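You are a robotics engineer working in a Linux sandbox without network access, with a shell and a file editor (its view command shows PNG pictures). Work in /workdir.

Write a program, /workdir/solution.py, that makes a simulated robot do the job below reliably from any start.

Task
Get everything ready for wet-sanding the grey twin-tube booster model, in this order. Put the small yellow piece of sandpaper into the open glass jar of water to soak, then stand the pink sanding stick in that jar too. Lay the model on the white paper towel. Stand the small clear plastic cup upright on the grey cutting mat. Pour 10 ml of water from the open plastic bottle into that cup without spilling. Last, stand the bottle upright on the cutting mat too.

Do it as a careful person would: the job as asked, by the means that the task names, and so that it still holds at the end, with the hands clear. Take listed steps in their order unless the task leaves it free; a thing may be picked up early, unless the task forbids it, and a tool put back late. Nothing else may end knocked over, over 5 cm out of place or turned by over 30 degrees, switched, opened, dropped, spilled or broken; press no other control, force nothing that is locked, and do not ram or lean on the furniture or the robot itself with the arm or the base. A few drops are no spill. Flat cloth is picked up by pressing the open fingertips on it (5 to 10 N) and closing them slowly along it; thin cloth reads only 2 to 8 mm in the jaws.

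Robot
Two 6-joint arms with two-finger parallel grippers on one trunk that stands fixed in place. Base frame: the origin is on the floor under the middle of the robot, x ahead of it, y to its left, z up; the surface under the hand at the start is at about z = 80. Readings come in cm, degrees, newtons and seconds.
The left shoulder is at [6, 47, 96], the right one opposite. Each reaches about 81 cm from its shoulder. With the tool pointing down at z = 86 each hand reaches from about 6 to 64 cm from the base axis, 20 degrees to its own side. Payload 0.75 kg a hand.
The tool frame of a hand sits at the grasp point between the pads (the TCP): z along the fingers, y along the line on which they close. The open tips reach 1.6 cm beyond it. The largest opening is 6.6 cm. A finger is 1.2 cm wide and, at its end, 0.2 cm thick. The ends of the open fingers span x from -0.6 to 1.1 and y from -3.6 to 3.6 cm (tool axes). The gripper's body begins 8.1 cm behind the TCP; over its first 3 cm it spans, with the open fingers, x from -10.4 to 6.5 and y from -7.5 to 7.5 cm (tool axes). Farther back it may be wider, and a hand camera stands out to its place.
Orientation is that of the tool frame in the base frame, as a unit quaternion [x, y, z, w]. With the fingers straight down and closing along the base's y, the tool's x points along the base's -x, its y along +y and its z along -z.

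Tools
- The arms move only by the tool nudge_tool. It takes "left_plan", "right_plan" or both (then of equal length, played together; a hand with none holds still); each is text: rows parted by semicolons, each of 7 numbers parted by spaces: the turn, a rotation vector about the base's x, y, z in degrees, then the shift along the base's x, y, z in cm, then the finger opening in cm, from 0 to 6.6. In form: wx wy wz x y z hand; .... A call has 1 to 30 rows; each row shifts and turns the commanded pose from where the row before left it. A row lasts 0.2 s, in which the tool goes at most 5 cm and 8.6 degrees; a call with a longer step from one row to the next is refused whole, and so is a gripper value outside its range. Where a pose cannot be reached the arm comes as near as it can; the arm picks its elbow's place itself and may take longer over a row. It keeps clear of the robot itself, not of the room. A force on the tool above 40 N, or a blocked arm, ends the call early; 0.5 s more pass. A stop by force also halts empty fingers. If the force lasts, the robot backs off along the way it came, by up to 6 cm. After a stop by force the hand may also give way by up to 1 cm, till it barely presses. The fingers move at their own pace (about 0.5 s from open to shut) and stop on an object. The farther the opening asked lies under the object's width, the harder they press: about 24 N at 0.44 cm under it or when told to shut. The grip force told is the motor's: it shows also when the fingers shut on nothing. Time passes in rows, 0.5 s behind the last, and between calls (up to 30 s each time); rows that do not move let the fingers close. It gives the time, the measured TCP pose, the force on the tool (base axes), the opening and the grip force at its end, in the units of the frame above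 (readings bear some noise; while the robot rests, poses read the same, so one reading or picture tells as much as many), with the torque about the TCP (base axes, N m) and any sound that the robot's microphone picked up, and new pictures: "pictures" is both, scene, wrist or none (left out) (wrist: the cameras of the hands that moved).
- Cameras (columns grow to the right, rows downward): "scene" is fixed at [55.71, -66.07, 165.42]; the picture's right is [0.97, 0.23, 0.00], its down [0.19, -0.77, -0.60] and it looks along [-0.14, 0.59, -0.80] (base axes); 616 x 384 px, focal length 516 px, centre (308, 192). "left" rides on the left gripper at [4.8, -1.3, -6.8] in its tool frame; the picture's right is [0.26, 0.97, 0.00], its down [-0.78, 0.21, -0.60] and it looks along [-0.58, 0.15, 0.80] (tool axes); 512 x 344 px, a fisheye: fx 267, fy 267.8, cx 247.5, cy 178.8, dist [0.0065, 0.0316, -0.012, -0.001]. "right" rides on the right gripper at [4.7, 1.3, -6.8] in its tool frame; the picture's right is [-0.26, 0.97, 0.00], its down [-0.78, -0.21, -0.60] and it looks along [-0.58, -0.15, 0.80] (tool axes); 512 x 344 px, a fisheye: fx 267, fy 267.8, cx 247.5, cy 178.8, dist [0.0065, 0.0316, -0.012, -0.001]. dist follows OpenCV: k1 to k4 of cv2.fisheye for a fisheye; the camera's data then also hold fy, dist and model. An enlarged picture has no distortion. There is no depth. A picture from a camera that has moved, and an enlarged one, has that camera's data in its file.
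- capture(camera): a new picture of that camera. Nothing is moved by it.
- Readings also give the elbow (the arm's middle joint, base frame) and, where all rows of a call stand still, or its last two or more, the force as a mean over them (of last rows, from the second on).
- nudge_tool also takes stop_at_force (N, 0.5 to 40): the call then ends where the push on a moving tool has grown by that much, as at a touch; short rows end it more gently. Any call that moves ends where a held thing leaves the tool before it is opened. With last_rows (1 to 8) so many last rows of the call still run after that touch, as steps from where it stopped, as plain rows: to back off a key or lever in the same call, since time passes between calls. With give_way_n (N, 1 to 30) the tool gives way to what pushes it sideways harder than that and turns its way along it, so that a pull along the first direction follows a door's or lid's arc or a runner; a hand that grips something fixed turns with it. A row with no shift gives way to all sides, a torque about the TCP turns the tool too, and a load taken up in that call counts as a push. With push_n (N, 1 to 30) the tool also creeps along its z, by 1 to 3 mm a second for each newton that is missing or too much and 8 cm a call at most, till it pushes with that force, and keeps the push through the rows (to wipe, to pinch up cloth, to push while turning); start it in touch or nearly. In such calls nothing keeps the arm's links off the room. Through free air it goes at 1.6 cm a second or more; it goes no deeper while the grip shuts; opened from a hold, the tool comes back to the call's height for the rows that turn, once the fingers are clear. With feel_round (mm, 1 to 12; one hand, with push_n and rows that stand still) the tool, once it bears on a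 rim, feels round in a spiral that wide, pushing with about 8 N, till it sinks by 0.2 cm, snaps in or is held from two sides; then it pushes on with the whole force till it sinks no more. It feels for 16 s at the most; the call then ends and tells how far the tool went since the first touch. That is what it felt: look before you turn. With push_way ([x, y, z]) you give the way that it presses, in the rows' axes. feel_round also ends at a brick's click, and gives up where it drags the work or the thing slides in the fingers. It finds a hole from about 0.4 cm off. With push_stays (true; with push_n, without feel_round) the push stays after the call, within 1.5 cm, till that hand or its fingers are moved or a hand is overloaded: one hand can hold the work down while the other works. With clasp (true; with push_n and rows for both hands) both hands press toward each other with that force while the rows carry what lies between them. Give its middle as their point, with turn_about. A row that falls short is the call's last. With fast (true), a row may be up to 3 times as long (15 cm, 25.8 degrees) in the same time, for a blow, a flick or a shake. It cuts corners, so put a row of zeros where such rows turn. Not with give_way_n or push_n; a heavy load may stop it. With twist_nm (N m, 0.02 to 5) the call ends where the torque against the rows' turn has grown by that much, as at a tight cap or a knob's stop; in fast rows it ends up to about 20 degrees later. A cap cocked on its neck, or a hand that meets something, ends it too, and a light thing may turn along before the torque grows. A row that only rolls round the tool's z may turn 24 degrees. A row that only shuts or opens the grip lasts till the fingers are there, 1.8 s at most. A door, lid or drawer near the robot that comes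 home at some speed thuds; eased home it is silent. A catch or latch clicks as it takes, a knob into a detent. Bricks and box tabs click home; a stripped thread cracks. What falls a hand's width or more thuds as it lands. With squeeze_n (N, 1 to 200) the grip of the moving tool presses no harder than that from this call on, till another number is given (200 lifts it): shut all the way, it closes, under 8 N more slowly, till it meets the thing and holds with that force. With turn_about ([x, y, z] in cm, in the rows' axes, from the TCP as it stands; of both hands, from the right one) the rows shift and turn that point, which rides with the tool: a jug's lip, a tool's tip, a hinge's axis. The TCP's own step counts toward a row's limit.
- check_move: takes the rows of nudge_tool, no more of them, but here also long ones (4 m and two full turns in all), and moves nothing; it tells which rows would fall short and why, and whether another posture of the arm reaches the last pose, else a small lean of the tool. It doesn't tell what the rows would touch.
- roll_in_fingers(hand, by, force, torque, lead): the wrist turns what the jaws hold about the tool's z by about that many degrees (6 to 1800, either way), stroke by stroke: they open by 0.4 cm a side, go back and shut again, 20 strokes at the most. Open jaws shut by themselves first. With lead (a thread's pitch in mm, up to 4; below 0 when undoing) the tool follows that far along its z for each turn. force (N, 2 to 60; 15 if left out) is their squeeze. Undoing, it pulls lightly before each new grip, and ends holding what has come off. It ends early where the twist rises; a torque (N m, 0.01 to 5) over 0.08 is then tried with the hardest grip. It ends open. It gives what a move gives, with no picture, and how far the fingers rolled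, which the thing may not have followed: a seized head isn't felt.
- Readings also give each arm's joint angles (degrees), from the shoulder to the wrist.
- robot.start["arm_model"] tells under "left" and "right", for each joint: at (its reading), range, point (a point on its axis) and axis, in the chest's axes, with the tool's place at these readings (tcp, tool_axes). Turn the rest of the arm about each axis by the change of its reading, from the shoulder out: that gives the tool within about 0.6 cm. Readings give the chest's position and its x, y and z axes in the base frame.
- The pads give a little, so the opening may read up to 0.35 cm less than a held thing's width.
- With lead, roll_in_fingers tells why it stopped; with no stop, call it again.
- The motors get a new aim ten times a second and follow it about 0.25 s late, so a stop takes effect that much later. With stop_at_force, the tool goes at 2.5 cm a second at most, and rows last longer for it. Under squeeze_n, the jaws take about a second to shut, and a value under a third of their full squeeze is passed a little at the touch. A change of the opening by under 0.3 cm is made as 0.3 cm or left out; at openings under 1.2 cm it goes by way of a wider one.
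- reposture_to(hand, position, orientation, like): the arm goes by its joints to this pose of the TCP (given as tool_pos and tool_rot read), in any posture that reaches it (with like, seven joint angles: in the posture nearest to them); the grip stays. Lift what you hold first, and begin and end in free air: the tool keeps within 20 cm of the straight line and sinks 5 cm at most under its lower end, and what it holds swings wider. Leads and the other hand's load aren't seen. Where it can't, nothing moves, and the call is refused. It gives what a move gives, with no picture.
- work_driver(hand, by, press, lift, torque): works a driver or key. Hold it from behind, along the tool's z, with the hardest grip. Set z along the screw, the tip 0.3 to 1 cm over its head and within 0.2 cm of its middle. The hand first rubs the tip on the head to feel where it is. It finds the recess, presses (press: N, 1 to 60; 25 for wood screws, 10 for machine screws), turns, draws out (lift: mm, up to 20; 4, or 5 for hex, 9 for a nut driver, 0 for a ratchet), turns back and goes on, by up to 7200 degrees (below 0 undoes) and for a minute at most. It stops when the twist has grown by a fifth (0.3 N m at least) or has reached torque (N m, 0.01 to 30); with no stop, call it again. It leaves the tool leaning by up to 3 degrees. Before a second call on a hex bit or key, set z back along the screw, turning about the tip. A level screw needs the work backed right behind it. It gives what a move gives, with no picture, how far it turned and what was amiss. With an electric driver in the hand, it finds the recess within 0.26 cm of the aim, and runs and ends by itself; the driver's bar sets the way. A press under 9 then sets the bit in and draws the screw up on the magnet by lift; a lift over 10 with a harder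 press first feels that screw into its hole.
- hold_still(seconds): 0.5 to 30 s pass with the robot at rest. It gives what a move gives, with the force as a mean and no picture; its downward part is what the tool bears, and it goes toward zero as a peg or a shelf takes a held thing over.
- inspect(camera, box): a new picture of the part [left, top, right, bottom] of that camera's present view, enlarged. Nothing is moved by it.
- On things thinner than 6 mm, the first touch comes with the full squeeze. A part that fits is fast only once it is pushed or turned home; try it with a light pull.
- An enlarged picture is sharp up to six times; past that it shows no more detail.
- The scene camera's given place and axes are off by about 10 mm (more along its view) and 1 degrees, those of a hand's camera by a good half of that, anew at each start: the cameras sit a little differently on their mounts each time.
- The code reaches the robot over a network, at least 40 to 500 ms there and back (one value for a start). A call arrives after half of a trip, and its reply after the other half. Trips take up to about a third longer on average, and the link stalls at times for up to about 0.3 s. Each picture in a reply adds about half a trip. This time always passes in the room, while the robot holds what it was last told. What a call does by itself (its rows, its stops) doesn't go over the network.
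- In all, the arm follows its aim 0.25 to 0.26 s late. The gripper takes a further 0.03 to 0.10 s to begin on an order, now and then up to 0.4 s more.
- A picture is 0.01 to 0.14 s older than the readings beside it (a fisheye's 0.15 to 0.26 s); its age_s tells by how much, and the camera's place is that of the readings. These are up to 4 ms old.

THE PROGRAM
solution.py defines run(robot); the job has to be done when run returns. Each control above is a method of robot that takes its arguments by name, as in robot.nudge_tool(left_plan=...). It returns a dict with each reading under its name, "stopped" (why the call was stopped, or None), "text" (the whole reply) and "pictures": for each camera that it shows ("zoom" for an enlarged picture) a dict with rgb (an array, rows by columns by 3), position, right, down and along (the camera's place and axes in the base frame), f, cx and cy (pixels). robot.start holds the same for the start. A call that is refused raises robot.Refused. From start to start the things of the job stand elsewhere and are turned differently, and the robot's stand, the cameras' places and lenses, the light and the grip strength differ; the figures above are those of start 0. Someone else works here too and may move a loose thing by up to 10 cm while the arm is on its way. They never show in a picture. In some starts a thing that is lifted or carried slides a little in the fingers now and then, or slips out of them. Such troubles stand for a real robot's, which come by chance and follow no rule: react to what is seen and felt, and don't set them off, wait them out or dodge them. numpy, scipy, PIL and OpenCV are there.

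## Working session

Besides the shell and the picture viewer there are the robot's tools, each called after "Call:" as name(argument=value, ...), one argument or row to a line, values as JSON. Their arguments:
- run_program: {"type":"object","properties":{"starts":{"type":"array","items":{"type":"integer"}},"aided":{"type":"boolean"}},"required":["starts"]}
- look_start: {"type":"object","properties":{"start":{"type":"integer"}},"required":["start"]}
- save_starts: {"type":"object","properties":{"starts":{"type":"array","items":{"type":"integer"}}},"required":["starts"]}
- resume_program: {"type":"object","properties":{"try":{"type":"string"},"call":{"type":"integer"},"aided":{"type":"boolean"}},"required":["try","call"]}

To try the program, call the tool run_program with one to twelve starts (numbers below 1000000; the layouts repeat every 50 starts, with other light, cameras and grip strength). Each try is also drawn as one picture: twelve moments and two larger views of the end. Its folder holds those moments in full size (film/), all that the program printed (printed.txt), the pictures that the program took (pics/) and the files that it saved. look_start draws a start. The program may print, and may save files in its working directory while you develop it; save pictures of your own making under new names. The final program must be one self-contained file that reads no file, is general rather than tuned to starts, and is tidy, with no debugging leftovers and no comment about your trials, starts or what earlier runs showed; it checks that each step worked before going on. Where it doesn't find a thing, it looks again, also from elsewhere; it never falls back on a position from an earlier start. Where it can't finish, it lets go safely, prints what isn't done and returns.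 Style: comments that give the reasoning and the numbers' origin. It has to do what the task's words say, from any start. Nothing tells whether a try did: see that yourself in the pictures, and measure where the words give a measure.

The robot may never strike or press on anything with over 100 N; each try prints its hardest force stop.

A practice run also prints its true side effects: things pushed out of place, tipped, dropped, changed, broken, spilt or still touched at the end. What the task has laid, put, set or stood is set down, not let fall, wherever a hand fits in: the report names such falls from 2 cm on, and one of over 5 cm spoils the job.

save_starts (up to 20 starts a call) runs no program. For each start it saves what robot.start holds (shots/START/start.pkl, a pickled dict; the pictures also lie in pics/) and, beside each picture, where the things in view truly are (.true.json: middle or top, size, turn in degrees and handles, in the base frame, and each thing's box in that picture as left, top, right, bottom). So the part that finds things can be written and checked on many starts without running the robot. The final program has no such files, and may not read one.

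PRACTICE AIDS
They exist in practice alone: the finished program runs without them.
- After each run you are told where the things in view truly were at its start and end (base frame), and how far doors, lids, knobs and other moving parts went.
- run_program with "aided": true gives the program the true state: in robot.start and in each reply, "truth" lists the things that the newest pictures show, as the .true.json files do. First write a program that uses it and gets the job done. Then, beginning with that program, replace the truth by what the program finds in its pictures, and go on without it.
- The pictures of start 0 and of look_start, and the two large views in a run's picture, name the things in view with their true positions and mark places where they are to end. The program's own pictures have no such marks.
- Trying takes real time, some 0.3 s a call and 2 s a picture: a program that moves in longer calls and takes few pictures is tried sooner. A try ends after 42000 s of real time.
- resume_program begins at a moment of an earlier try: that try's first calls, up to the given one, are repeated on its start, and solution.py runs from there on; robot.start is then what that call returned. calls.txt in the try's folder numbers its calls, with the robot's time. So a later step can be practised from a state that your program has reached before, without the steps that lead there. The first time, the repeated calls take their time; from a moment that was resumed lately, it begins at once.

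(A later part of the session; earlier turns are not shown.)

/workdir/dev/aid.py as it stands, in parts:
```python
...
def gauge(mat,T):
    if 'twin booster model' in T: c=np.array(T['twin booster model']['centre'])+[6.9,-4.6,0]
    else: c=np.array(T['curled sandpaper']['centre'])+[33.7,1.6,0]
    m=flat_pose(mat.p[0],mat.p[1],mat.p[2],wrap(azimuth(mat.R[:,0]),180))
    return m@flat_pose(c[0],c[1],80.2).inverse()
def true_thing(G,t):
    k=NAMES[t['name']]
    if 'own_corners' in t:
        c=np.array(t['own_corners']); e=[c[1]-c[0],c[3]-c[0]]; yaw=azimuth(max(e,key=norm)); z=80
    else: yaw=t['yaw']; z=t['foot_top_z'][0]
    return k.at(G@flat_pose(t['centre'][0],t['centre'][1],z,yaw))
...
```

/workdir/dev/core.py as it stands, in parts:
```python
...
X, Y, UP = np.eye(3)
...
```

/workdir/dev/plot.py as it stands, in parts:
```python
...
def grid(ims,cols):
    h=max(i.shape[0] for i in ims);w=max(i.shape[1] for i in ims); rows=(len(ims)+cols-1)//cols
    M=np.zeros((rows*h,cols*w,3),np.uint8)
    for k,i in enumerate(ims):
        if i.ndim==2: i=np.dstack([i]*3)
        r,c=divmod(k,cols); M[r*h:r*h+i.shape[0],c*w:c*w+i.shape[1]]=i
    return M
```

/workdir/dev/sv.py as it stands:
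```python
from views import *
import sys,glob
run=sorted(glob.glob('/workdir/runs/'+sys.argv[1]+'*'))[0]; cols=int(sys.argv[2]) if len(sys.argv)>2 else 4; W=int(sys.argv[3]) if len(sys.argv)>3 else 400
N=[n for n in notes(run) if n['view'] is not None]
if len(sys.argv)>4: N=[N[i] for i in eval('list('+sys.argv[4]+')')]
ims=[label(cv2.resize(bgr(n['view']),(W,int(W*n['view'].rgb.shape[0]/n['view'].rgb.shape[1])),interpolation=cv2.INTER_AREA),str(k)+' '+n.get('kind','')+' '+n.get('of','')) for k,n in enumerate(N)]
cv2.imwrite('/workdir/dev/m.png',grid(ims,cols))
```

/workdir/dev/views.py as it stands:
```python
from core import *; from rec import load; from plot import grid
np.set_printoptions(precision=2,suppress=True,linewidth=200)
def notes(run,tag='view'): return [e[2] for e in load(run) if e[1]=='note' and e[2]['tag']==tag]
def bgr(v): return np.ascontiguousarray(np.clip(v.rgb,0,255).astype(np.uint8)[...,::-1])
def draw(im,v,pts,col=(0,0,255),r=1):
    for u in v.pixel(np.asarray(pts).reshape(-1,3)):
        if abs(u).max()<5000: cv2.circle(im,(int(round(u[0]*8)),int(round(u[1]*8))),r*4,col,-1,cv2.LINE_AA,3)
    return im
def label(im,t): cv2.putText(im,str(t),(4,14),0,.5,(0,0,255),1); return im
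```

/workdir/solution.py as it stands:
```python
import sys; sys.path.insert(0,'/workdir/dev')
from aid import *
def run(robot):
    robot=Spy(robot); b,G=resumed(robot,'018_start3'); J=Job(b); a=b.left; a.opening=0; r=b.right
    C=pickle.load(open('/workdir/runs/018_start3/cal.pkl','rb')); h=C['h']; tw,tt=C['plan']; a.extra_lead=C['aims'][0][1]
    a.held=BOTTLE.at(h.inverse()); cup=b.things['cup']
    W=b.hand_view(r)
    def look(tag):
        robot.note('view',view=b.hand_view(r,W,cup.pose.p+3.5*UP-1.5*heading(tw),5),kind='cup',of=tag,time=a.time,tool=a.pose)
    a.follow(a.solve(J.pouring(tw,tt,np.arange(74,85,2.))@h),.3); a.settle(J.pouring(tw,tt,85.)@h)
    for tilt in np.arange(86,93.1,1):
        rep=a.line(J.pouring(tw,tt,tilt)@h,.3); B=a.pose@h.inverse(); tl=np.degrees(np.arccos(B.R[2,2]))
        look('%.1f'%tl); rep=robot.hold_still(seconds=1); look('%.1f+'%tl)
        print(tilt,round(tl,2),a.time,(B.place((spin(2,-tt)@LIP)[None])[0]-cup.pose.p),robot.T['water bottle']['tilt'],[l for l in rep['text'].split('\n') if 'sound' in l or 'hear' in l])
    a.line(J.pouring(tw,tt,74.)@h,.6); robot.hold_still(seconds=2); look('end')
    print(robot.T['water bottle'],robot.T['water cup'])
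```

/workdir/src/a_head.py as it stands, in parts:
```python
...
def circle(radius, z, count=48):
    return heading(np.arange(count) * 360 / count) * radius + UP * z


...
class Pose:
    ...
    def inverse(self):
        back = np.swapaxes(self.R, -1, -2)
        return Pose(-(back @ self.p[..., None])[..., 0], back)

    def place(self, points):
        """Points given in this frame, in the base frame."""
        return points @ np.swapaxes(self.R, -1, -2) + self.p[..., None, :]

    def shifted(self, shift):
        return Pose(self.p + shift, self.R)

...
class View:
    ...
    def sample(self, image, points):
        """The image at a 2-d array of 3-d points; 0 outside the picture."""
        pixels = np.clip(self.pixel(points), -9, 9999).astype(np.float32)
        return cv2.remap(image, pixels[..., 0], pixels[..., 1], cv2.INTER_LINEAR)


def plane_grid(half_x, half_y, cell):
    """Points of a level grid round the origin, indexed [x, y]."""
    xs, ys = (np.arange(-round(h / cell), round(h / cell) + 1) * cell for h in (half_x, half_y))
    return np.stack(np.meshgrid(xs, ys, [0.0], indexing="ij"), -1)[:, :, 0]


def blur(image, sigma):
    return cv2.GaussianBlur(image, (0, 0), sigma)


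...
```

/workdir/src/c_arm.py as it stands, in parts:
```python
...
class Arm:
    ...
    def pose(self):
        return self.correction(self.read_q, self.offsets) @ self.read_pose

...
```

Call:
resume_program(
  try="018_start3",
  call=234,
  aided=true,
)

```text
start 3: the program ran to its end; ended at 430 s after 43 calls; force stops 0; side effects: water bottle tipped; spilled 15 ml or g; water bottle is still touched; something was spilt; picture: runs/019_start3/film.png
truly, at the start (base frame, cm): curled sandpaper middle [33.5, -16.5, 80.2], its own corners [[33.5, -13.6, 80.0], [30.8, -17.6, 80.0], [33.6, -19.4, 80.0], [36.2, -15.4, 80.0]], 100% lying open; rinse jar middle [41.7, -13.8, 83.7], turned -61.0 degrees; fine sanding stick middle [29.0, 6.8, 80.4], turned -133.0 degrees; twin booster model middle [60.3, -10.4, 81.8], turned -126.0 degrees; paper towel middle [41.0, -37.0, 80.0], its own corners [[32.4, -23.6, 80.3], [34.1, -51.4, 80.1], [49.6, -50.5, 80.0], [47.9, -22.6, 80.3]], 100% lying open; water cup middle [45.5, -2.8, 81.9], turned 175.0 degrees; cutting mat top [67.5, -9.0, 80.2], turned -90.0 degrees; water bottle middle [38.4, 22.2, 88.1], turned 86.0 degrees; unpainted model wing middle [55.0, 22.5, 80.2], turned -95.0 degrees; cutting mat middle [67.2, -14.9, 80.1], turned -90.0 degrees; display base middle [58.0, -47.5, 81.0], turned -90.0 degrees; black clamp handle middle [62.5, 15.5, 80.7], turned to -0.0 degrees (shut 0.0, open 40.0); stirring stick middle [51.5, 32.0, 80.1], turned -87.0 degrees; spring clamp middle [63.7, 16.7, 80.6], turned -52.0 degrees
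truly, at the end (base frame, cm): rinse jar middle [41.7, -13.6, 83.7], turned -59.0 degrees; fine sanding stick middle [42.2, -15.0, 87.0], turned -68.0 degrees; twin booster model middle [41.1, -36.8, 81.7], turned -86.0 degrees; paper towel middle [41.2, -37.0, 80.0], its own corners [[32.4, -23.7, 80.4], [34.5, -51.6, 80.1], [49.9, -50.4, 80.0], [47.8, -22.5, 80.3]], 100% lying open; water cup middle [55.5, 2.7, 82.1], turned 169.0 degrees; cutting mat top [67.5, -9.0, 80.2], turned -90.0 degrees; water bottle middle [47.7, -1.5, 86.9], turned 84.0 degrees; black clamp handle middle [62.5, 15.5, 80.7], turned to -0.0 degrees (shut 0.0, open 40.0); primer jar lid middle [77.8, 3.6, 85.3], turned -73.0 degrees; cutting mat middle [67.2, -14.9, 80.1], turned -90.0 degrees; spring clamp middle [63.7, 16.7, 80.6], turned -52.0 degrees; primer jar middle [77.8, 3.6, 83.0], turned -73.0 degrees; unpainted model wing middle [55.0, 22.5, 80.2], turned -95.0 degrees; bottle cap middle [74.1, 15.2, 80.5], turned -90.0 degrees; paint jar lid middle [85.9, 13.8, 83.7], turned 114.0 degrees; stirring stick middle [51.5, 32.0, 80.1], turned -87.0 degrees
truly, parts that move: black clamp handle turns from 0 (shut) to 40 (open) degrees: -0 at the start, -0 to -0 on the way, -0 at the end; shaker switch turns from -13 (shut) to 13 (open) degrees: -13 at the start, -13 to -13 on the way, -13 at the end
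86.0 85.77 396.6 [-0.63 -0.36  5.17] 83 []
87.0 86.85 400.1 [-0.42 -0.26  5.2 ] 84 []
88.0 88.13 403.6 [-0.66 -0.17  4.84] 85 []
89.0 89.05 407.1 [-0.57 -0.16  4.84] 86 []
90.0 89.89 410.6 [-0.59 -0.25  4.87] 87 []
91.0 90.88 414.2 [-0.49 -0.33  5.14] 88 []
92.0 91.96 418.0 [-0.47 -0.25  5.17] 89 []
93.0 93.22 421.5 [-0.47 -0.39  5.18] 90 []
{'name': 'water bottle', 'centre': [47.7, -1.5, 86.9], 'size': [6.2, 6.2, 16.3], 'yaw': 84.0, 'tilt': 71, 'foot_top_z': [80.4, 93.3]} {'name': 'water cup', 'centre': [55.5, 2.7, 82.1], 'size': [4.5, 4.4, 3.8], 'yaw': 169.0, 'tilt': 0, 'foot_top_z': [80.2, 84.0]}
```

```bash
cd /workdir && python3 dev/sv.py 019 5 390
```

```text
(no output)
```

View /workdir/dev/m.png

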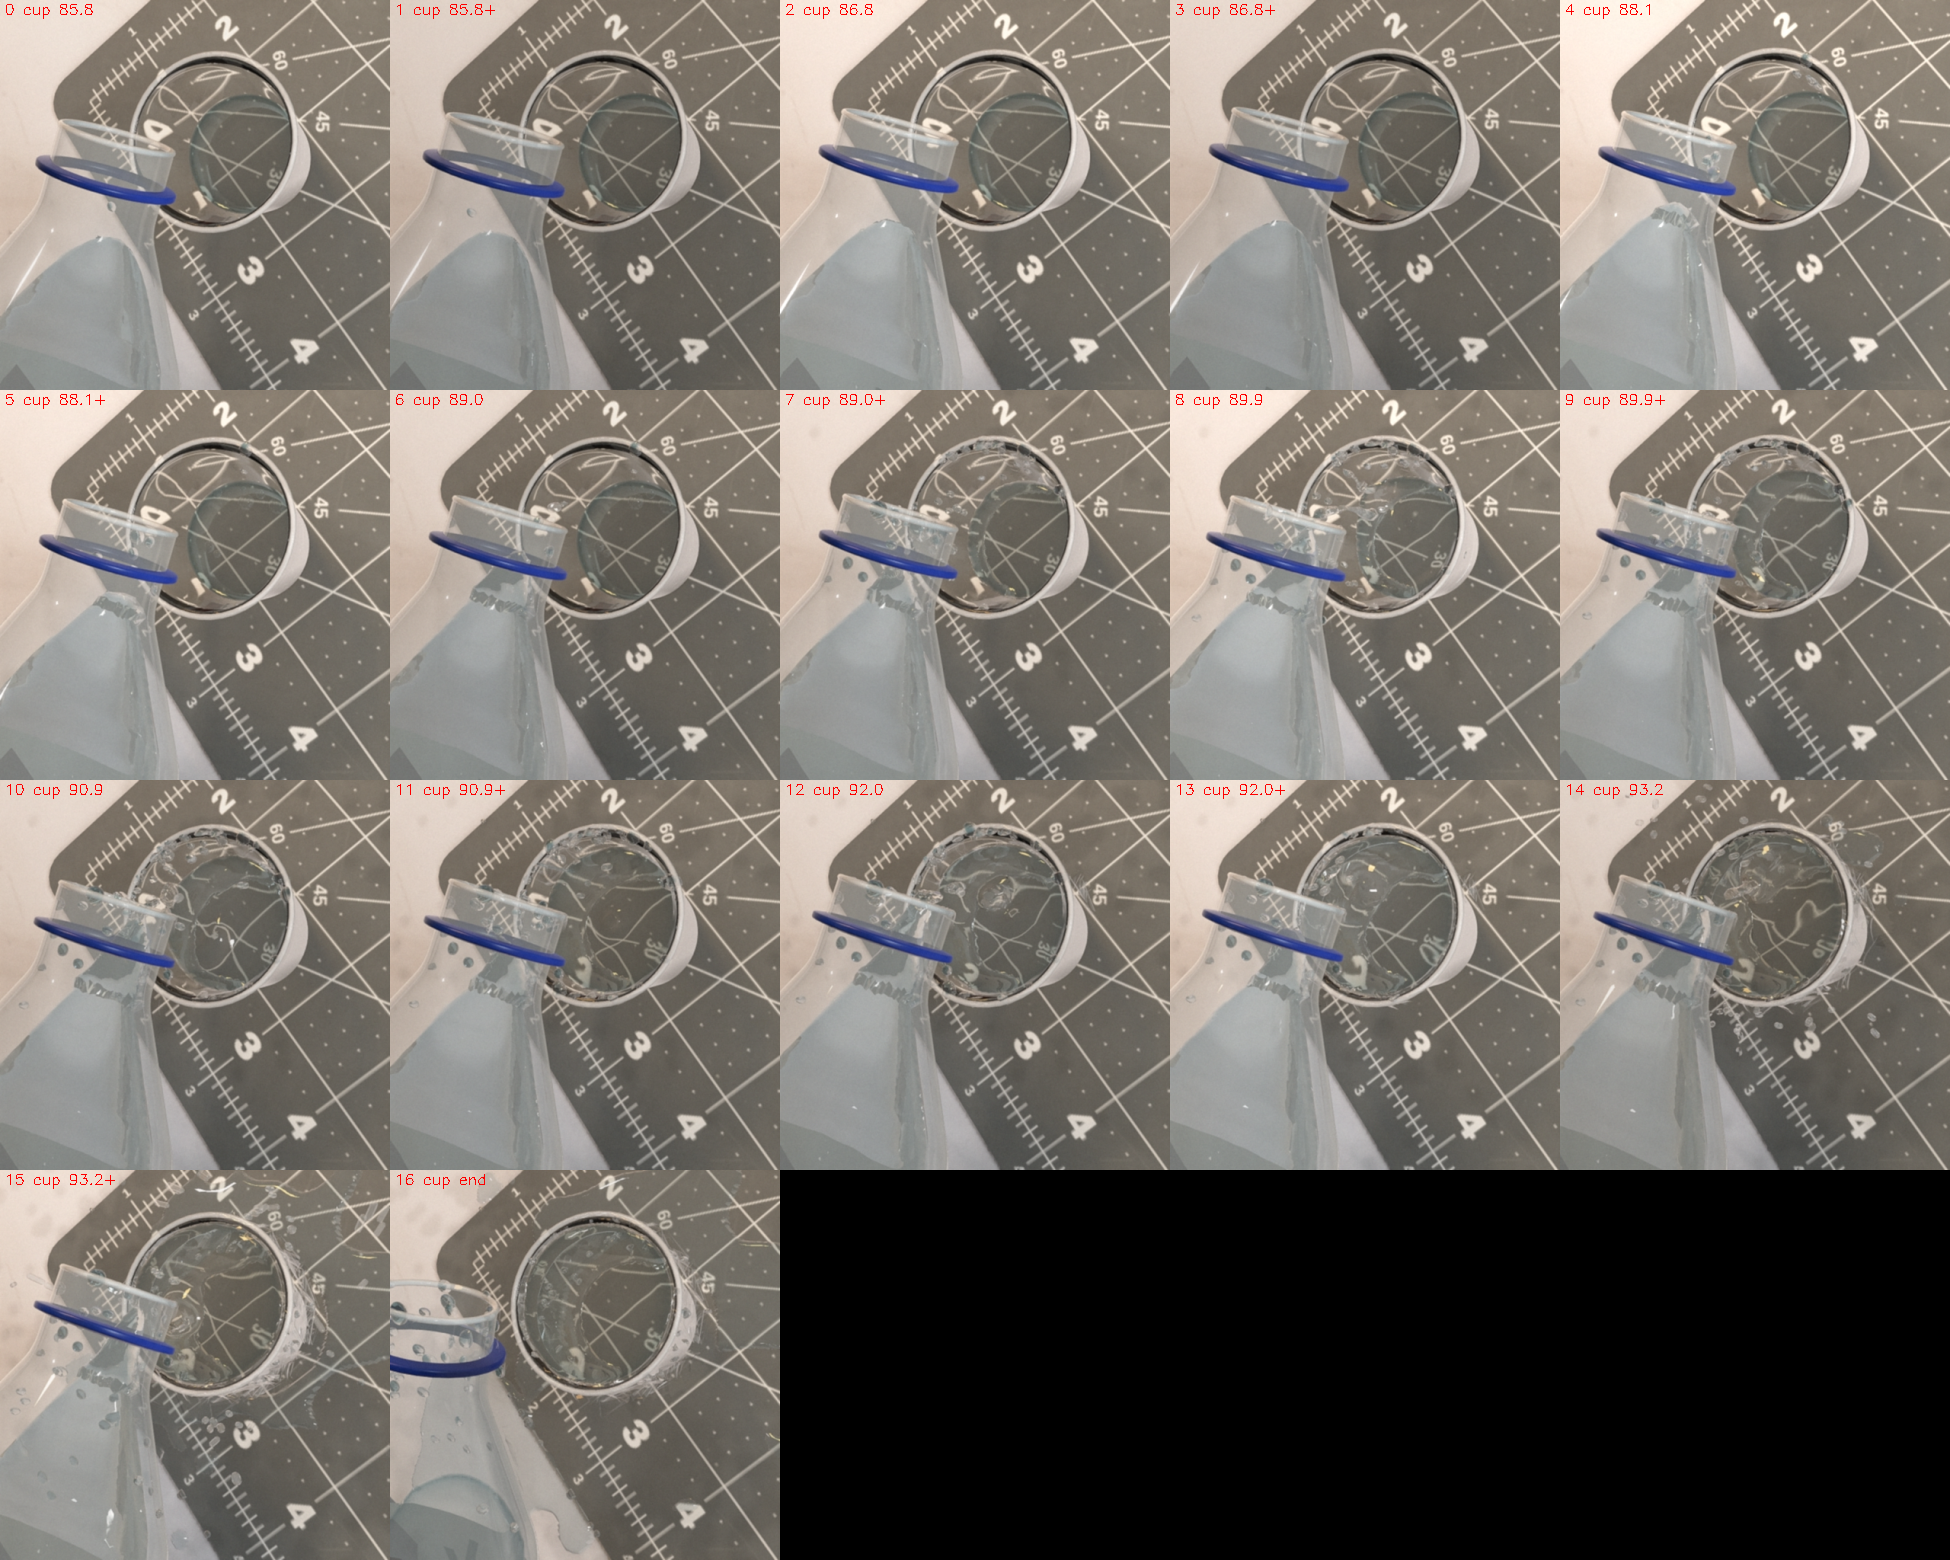

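```bash
cd /workdir && cat > dev/p1.py <<'E'
from views import *
N=notes('/workdir/runs/019_start3')
ims=[]
for k in (0,3,5,7,9,11,13,16):
    v=N[k]['view']; s=blur(v.rgb,2.0); c=np.log((s[...,2]+s[...,1])/2+5)-np.log(s[...,0]+5)
    c=np.clip((c-np.median(c)+0.05)/0.22,0,1)
    ims.append(label(cv2.applyColorMap((c*255).astype(np.uint8),cv2.COLORMAP_VIRIDIS)[20:480,20:480].copy(),N[k]['of']))
cv2.imwrite('m.png',grid(ims,4))
E
cd dev && python3 p1.py
```

```text
(no output)
```

View /workdir/dev/m.png

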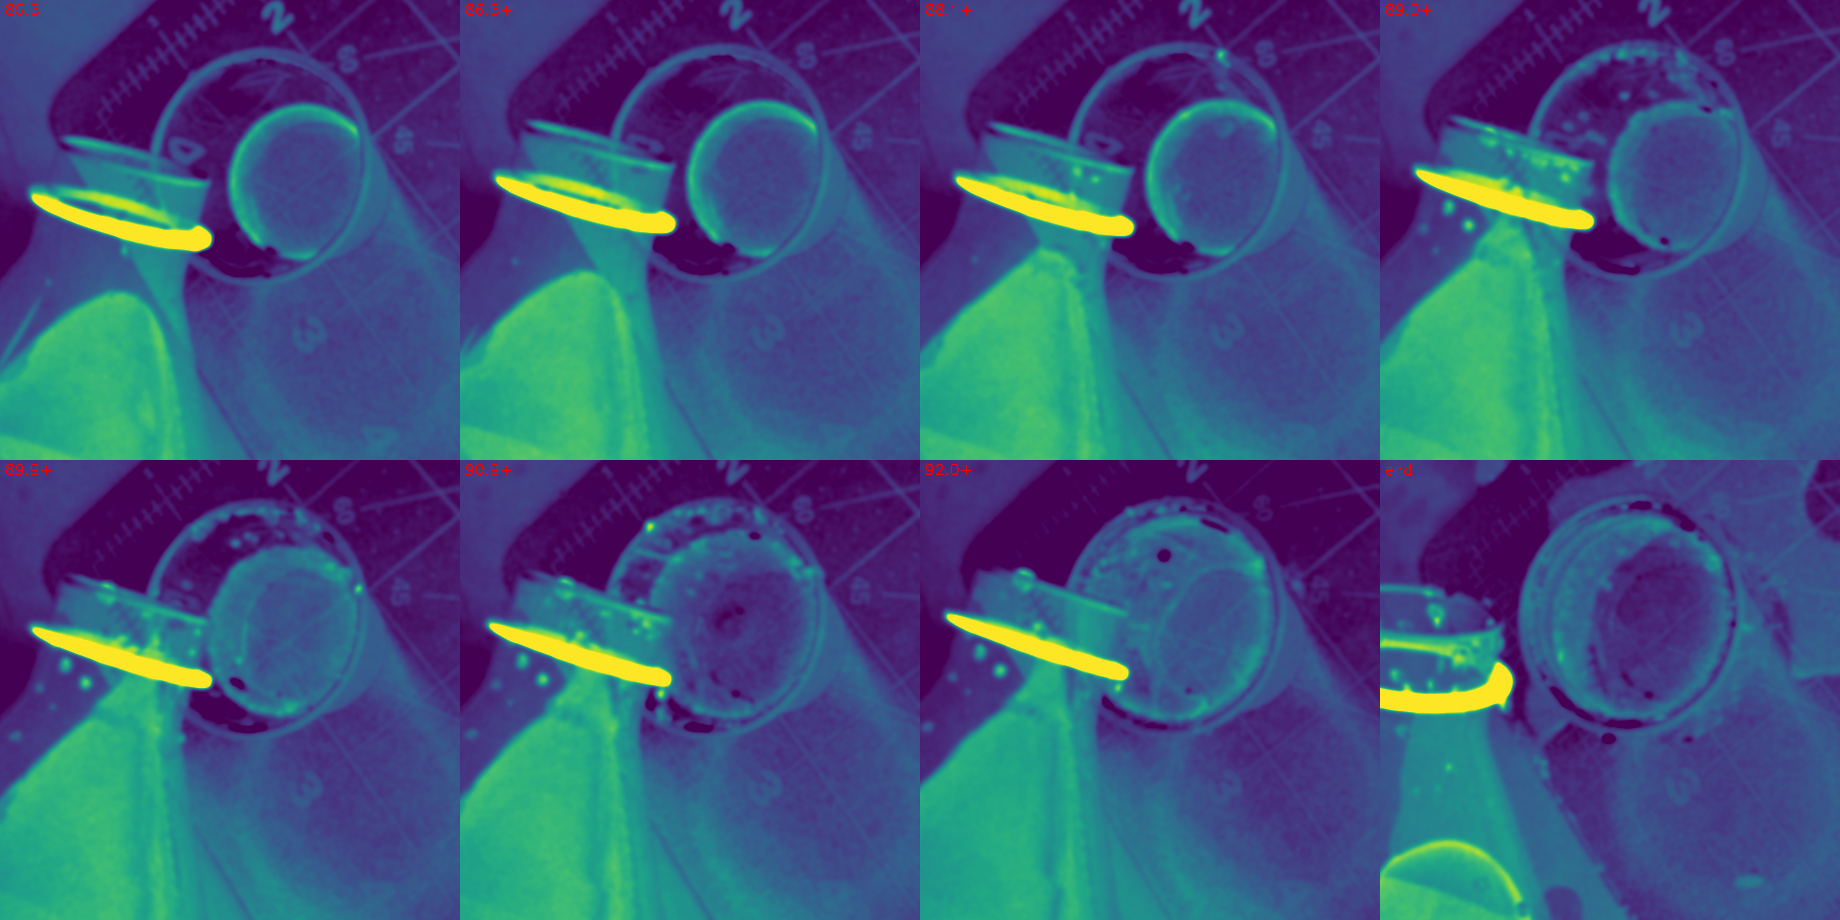

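```bash
cd /workdir && ls -la --time-style=full-iso runs/019_start3 runs/018_start3 runs/017_start3 | cut -c30-120; ls -la --time-style=full-iso runs/019_start3/pics | awk '{print $7,$9}' | grep png | head -30; cat runs/019_start3/calls.txt | tail -45 | tr '\n' ';'
```

```text
4096 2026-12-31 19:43:13.101973259 +0000 .
4096 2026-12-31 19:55:43.650004916 +0000 ..
3924 1970-01-01 00:00:00.000000000 +0000 calls.txt
4096 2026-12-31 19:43:13.093973259 +0000 film
8023 1970-01-01 00:00:00.000000000 +0000 film.png
5392 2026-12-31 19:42:50.679942561 +0000 log.pkl
4096 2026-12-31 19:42:50.662061158 +0000 pics
 939 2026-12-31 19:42:50.679942561 +0000 printed.txt
1821 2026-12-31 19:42:29.811297695 +0000 solution.py



 4096 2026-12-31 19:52:21.169996376 +0000 .
 4096 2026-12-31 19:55:43.650004916 +0000 ..
41584 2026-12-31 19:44:28.256534843 +0000 cal.pkl
 5055 1970-01-01 00:00:00.000000000 +0000 calls.txt
 4096 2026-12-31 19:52:21.157996375 +0000 film
95134 1970-01-01 00:00:00.000000000 +0000 film.png
97733 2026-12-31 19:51:54.197995238 +0000 log.pkl
 4096 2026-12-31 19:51:54.187708528 +0000 pics
  589 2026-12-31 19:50:54.629992725 +0000 printed.txt
 1821 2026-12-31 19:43:40.652008504 +0000 solution.py



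 4096 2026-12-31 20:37:57.810111802 +0000 .
 4096 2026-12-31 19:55:43.650004916 +0000 ..
 5997 1970-01-01 00:00:00.000000000 +0000 calls.txt
 4096 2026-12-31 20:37:57.794111802 +0000 film
54166 1970-01-01 00:00:00.000000000 +0000 film.png
46436 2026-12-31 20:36:54.646109138 +0000 log.pkl
 4096 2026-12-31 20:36:54.627752152 +0000 pics
  607 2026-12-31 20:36:54.646109138 +0000 printed.txt
 1163 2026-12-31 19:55:43.657207227 +0000 solution.py
00:00:00.000000000 281_zoom.png
00:00:00.000000000 285_right.png
00:00:00.000000000 292_zoom.png
00:00:00.000000000 294_zoom.png
00:00:00.000000000 296_zoom.png
00:00:00.000000000 298_zoom.png
00:00:00.000000000 300_zoom.png
00:00:00.000000000 302_zoom.png
00:00:00.000000000 304_zoom.png
00:00:00.000000000 306_zoom.png
00:00:00.000000000 308_zoom.png
00:00:00.000000000 310_zoom.png
00:00:00.000000000 312_zoom.png
00:00:00.000000000 315_zoom.png
00:00:00.000000000 317_zoom.png
00:00:00.000000000 319_zoom.png
00:00:00.000000000 321_zoom.png
00:00:00.000000000 323_zoom.png
00:00:00.000000000 326_zoom.png
233 384.5 s hold_still;234 384.7 s inspect;235 386.2 s hold_still;236 387.2 s reposture_to;237 388.2 s reposture_to;238 389.1 s nudge_tool;239 392.7 s nudge_tool;240 393.7 s nudge_tool;241 394.6 s nudge_tool;242 395.6 s nudge_tool;243 396.6 s nudge_tool;244 396.8 s inspect;245 398.7 s hold_still;246 399.0 s inspect;247 400.1 s nudge_tool;248 400.4 s inspect;249 402.3 s hold_still;250 402.5 s inspect;251 403.6 s nudge_tool;252 403.9 s inspect;253 405.8 s hold_still;254 406.0 s inspect;255 407.1 s nudge_tool;256 407.4 s inspect;257 409.3 s hold_still;258 409.6 s inspect;259 410.6 s nudge_tool;260 410.9 s inspect;261 412.9 s hold_still;262 413.2 s inspect;263 414.2 s nudge_tool;264 414.6 s inspect;265 416.5 s hold_still;266 416.7 s inspect;267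 418.0 s nudge_tool;268 418.3 s inspect;269 420.2 s hold_still;270 420.4 s inspect;271 421.5 s nudge_tool;272 421.8 s inspect;273 423.7 s hold_still;274 423.9 s inspect;275 426.9 s nudge_tool;276 429.7 s hold_still;277 429.9 s inspect;
```

```bash
cd /workdir && cat runs/008_start7/solution.py; python3 dev/sv.py 008_start7 6 330; cat dev/plot.py | head -30
```

```text
import sys; sys.path.insert(0,'/workdir/dev')
from core import *; from rec import Rec
np.set_printoptions(precision=2,suppress=True,linewidth=200)
def run(robot):
    robot=Rec(robot); b=Bench(robot); b.calibrate()
    T={t['name']:t for t in robot.start['truth']}
    print(b.mat.p,azimuth(b.mat.R[:,0]),T['twin booster model']['centre']); 
    for a in b.arms: print(a.offsets,a.mount)
    robot.note('cal',mat=b.mat,truth=T)
    for y in (-18,2,22): robot.note('view',kind='scene',view=b.scene_view(np.array([36,y,84.]),17))
    for a in b.arms:
        def look(pt,d,lean,dirn=0):
            az=azimuth(pt-a.shoulder)
            R=leaning(az+dirn,lean); P=Pose(pt-R@[-.3*d+2,0,d],R); q=a.solve(P)
            if a.ease(q)<0 or P.p[2]<99: return None
            a.follow([a.q,q],1.3); w=b.hand_view(a); robot.note('view',kind=a.side+'_whole',view=w,tool=a.pose,opening=a.opening)
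            print(a.side,a.pose.p-P.p,a.slack); return w
        for n in ('curled sandpaper','rinse jar','fine sanding stick','water cup','water bottle','twin booster model'):
            pt=np.array(T[n]['centre']); d=norm((pt-a.shoulder)[:2])
            if (a is b.left)!=(pt[1]>0): continue
            for lean in (0,15,30,45,60):
                w=look(pt,(101-pt[2])/np.cos(np.radians(lean+12)),lean)
                if w: robot.note('view',kind=a.side,of=n,view=b.hand_view(a,w,pt,{'fine sanding stick':9,'water bottle':10,'twin booster model':13}.get(n,6)),tool=a.pose); break
        a.follow([a.q,b.parked(a)],1.3)
    for n,r in (('rinse jar',6),('water cup',5),('water bottle',10)): robot.note('view',kind='scene',of=n,view=b.scene_view(np.array(T[n]['centre']),r))
import cv2,numpy as np
def plot(series,w=600,h=260,title='',dots=True):
    """series: list of (x,y)"""
    im=np.full((h,w,3),255,np.uint8); X=np.concatenate([np.asarray(s[0],float) for s in series]);Y=np.concatenate([np.asarray(s[1],float) for s in series])
    x0,x1,y0,y1=np.nanmin(X),np.nanmax(X)+1e-9,np.nanmin(Y),np.nanmax(Y)+1e-9
    f=lambda x,y:(int(45+(x-x0)/(x1-x0)*(w-55)),int(h-20-(y-y0)/(y1-y0)*(h-40)))
    for v in np.linspace(y0,y1,5): cv2.line(im,f(x0,v),f(x1,v),(225,225,225)); cv2.putText(im,'%.2f'%v,(0,f(x0,v)[1]),0,.35,(0,0,0))
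    for v in np.linspace(x0,x1,7): cv2.line(im,f(v,y0),f(v,y1),(225,225,225)); cv2.putText(im,'%.1f'%v,(f(v,y0)[0]-12,h-5),0,.35,(0,0,0))
    cols=[(200,0,0),(0,0,220),(0,150,0),(0,140,220),(160,0,160),(120,120,0),(0,0,0)]
    for k,(x,y) in enumerate(series):
        pts=[f(a,b) for a,b in zip(x,y) if np.isfinite(b)]
        for a,b in zip(pts,pts[1:]): cv2.line(im,a,b,cols[k%7],1,cv2.LINE_AA)
        if dots:
            for a in pts: cv2.circle(im,a,2,cols[k%7],-1)
    cv2.putText(im,title,(50,12),0,.45,(0,0,0)); return im
def grid(ims,cols):
    h=max(i.shape[0] for i in ims);w=max(i.shape[1] for i in ims); rows=(len(ims)+cols-1)//cols
    M=np.zeros((rows*h,cols*w,3),np.uint8)
    for k,i in enumerate(ims):
        if i.ndim==2: i=np.dstack([i]*3)
        r,c=divmod(k,cols); M[r*h:r*h+i.shape[0],c*w:c*w+i.shape[1]]=i
    return M
```

View /workdir/dev/m.png

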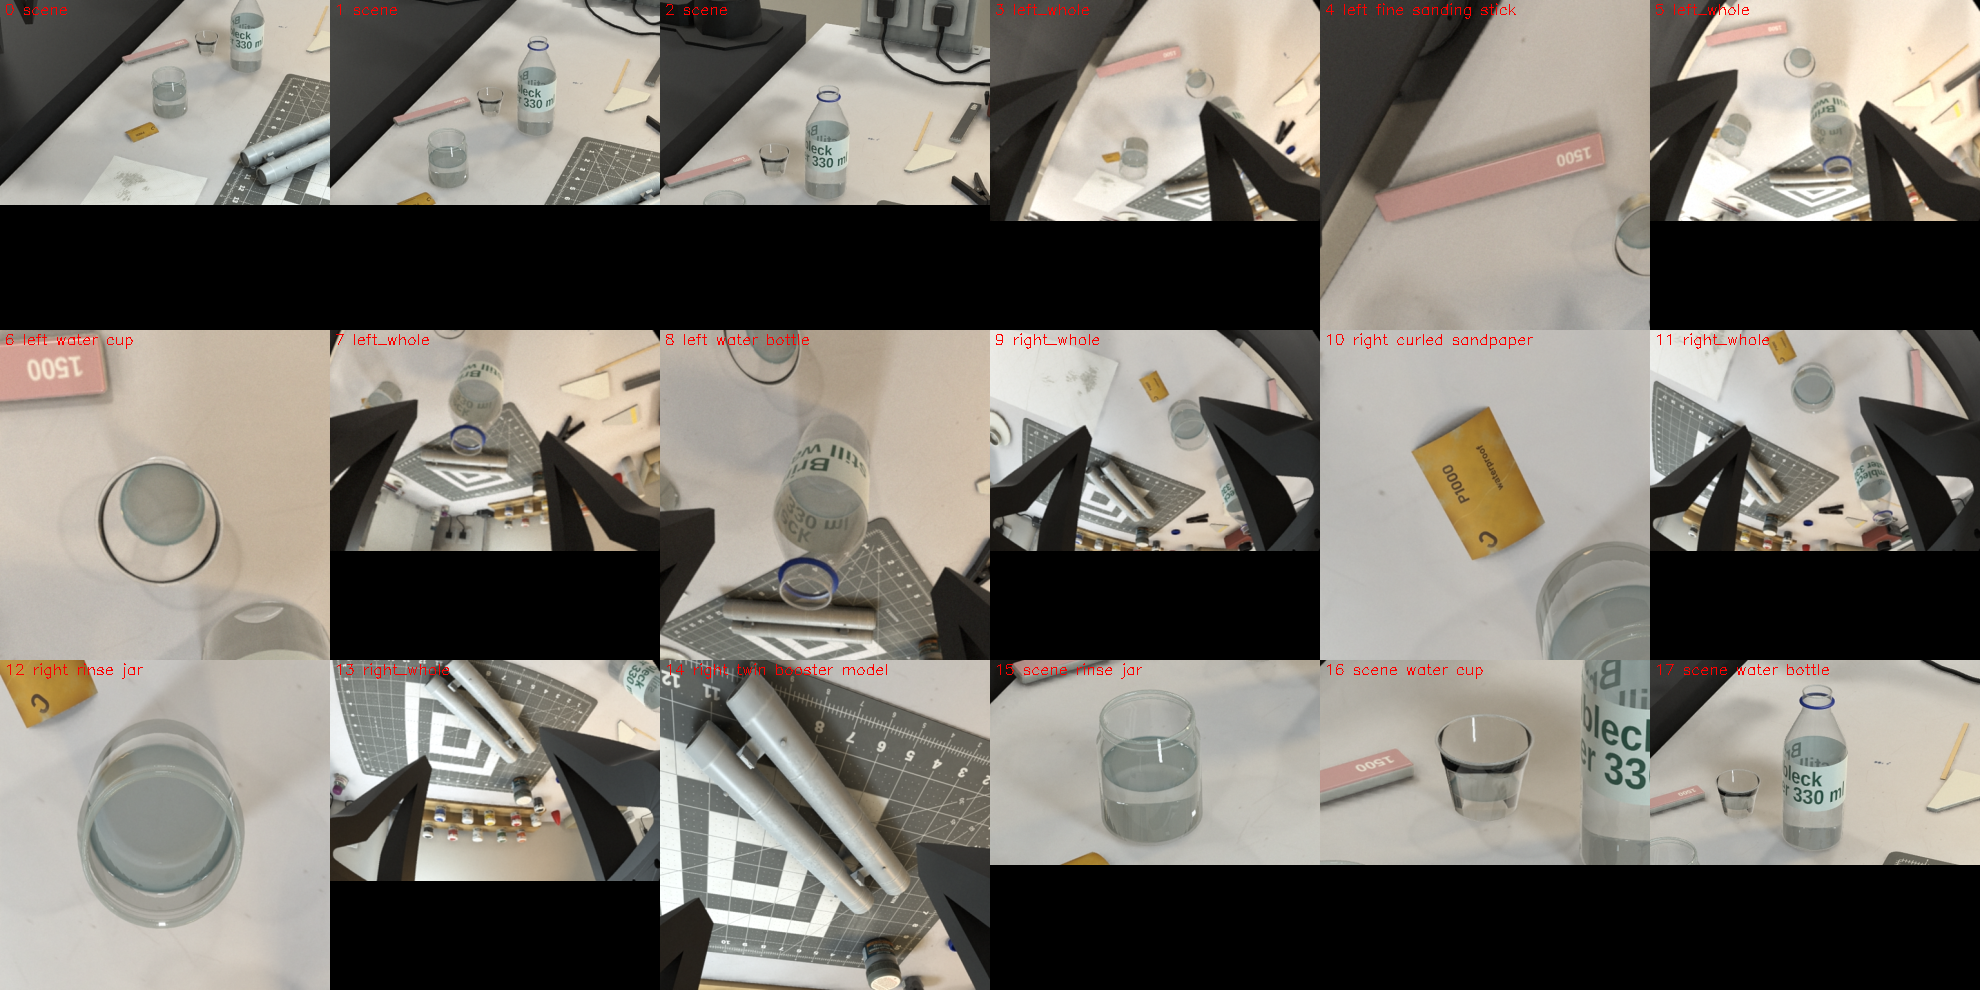

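```bash
cd /workdir/dev && cat > p2.py <<'E'
from views import *
import glob
ims=[]
for run in ['008_start2','008_start10','008_start17','008_start25','008_start34']:
    N=[n for n in notes('/workdir/runs/'+run) if n['view'] is not None]
    row=[]
    for of in ('rinse jar','water cup'):
        for kinds in (('left','right'),('scene',)):
            c=[n for n in N if n.get('of')==of and n['kind'] in kinds]
            if not c: row+= [np.zeros((240,240,3),np.uint8)]*2; continue
            v=c[0]['view']; s=np.log(blur(v.rgb,1.5)+8); t=(s[...,1]+s[...,2])/2-s[...,0]
            t=cv2.applyColorMap((np.clip((t-np.median(t)+0.03)/0.18,0,1)*255).astype(np.uint8),cv2.COLORMAP_VIRIDIS)
            H,W=t.shape[:2]; m=int(min(H,W)*(.42 if H==W else .5)); crop=lambda a:cv2.resize(a[H//2-m:H//2+m,W//2-m:W//2+m],(240,240),interpolation=cv2.INTER_AREA)
            row+=[crop(bgr(v)),crop(t)]
    ims+=row
cv2.imwrite('m.png',grid(ims,8))
E
python3 p2.py
```

```text
(no output)
```

View /workdir/dev/m.png

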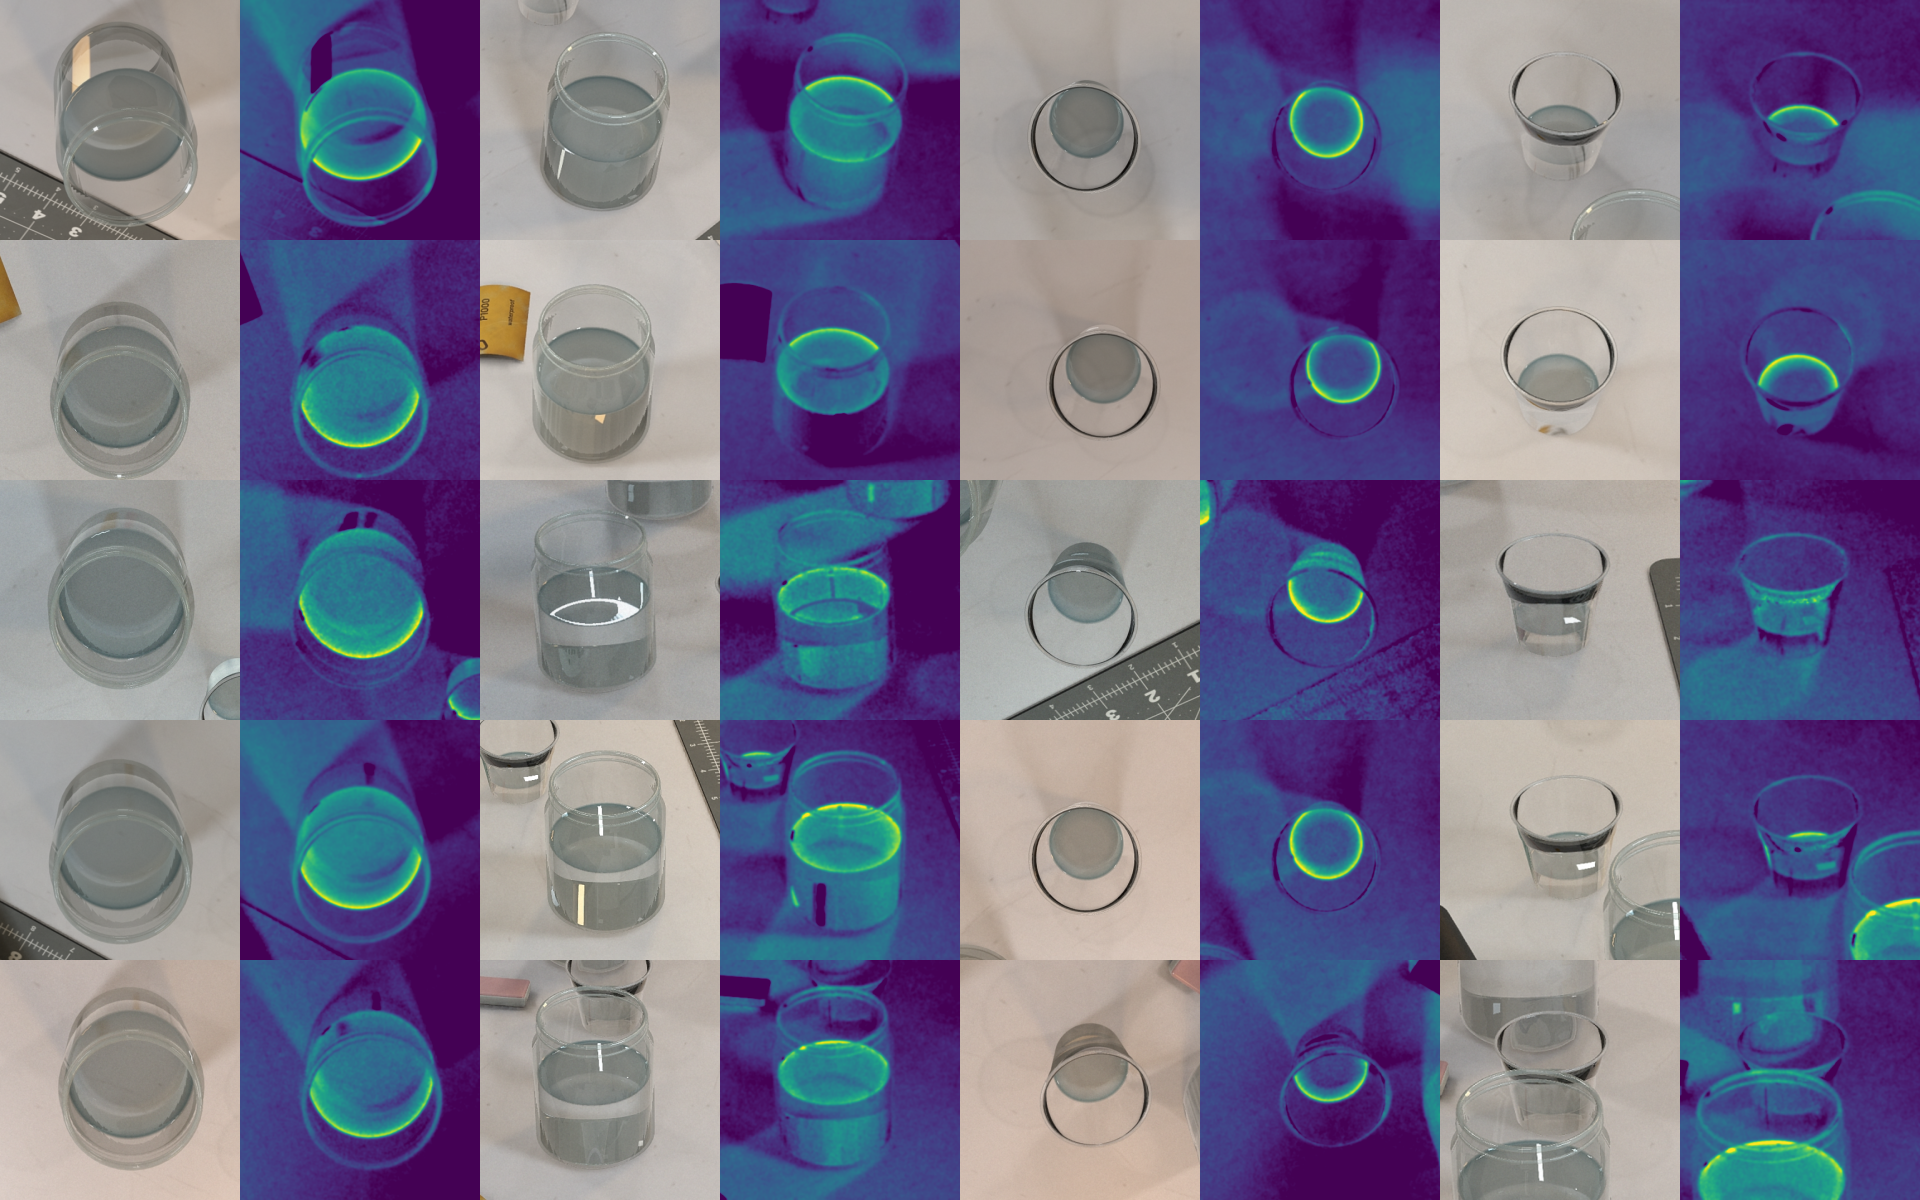

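```bash
cd /workdir/dev && cat > p3.py <<'E'
from views import *; from aid import *
ims=[]
for run in ['008_start2','008_start7','008_start17']:
    c=notes('/workdir/runs/'+run,'cal')[0]; G=gauge(c['mat'],c['truth']); m=true_thing(G,c['truth']['twin booster model'])
    N=[n for n in notes('/workdir/runs/'+run) if n['view'] is not None]
    v=[n for n in N if n.get('of')=='twin booster model'][0]['view']
    F=m.pose.shifted(1.65*UP); g=plane_grid(13,5.5,.03)@F.R.T+F.p; g=np.ascontiguousarray(g.transpose(1,0,2)[::-1])
    top=v.sample(v.rgb,g); s=np.log(blur(top,1.5)+8); t=(s[...,1]+s[...,2])/2-s[...,0]
    t=cv2.applyColorMap((np.clip((t-np.median(t)+0.05)/0.2,0,1)*255).astype(np.uint8),cv2.COLORMAP_VIRIDIS)
    im=np.ascontiguousarray(top.astype(np.uint8)[...,::-1])
    for x in range(-12,13,2):
        for y in range(-4,5): cv2.circle(im,(int(round((x+13)/.03)),int(round((5.5-y)/.03))),2,(0,0,255) if x and y else (0,255,0),-1)
    ims+=[im,t]; print(c['truth']['twin booster model'],F.inverse().place(v.pose.p[None]))
cv2.imwrite('m.png',grid(ims,2))
E
python3 p3.py
```

```text
{'name': 'twin booster model', 'centre': [60.3, -10.3, 81.8], 'size': [22.2, 7.5, 3.3], 'yaw': -126.0, 'tilt': 0, 'foot_top_z': [80.2, 83.5]} [[14.48 -6.78 25.02]]
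{'name': 'twin booster model', 'centre': [60.3, -15.4, 81.8], 'size': [22.2, 7.5, 3.3], 'yaw': -126.0, 'tilt': 0, 'foot_top_z': [80.2, 83.5]} [[13.55 -8.25 24.89]]
{'name': 'twin booster model', 'centre': [60.3, -10.3, 81.8], 'size': [22.2, 7.5, 3.3], 'yaw': -126.0, 'tilt': 0, 'foot_top_z': [80.2, 83.5]} [[15.46 -6.79 25.06]]
```

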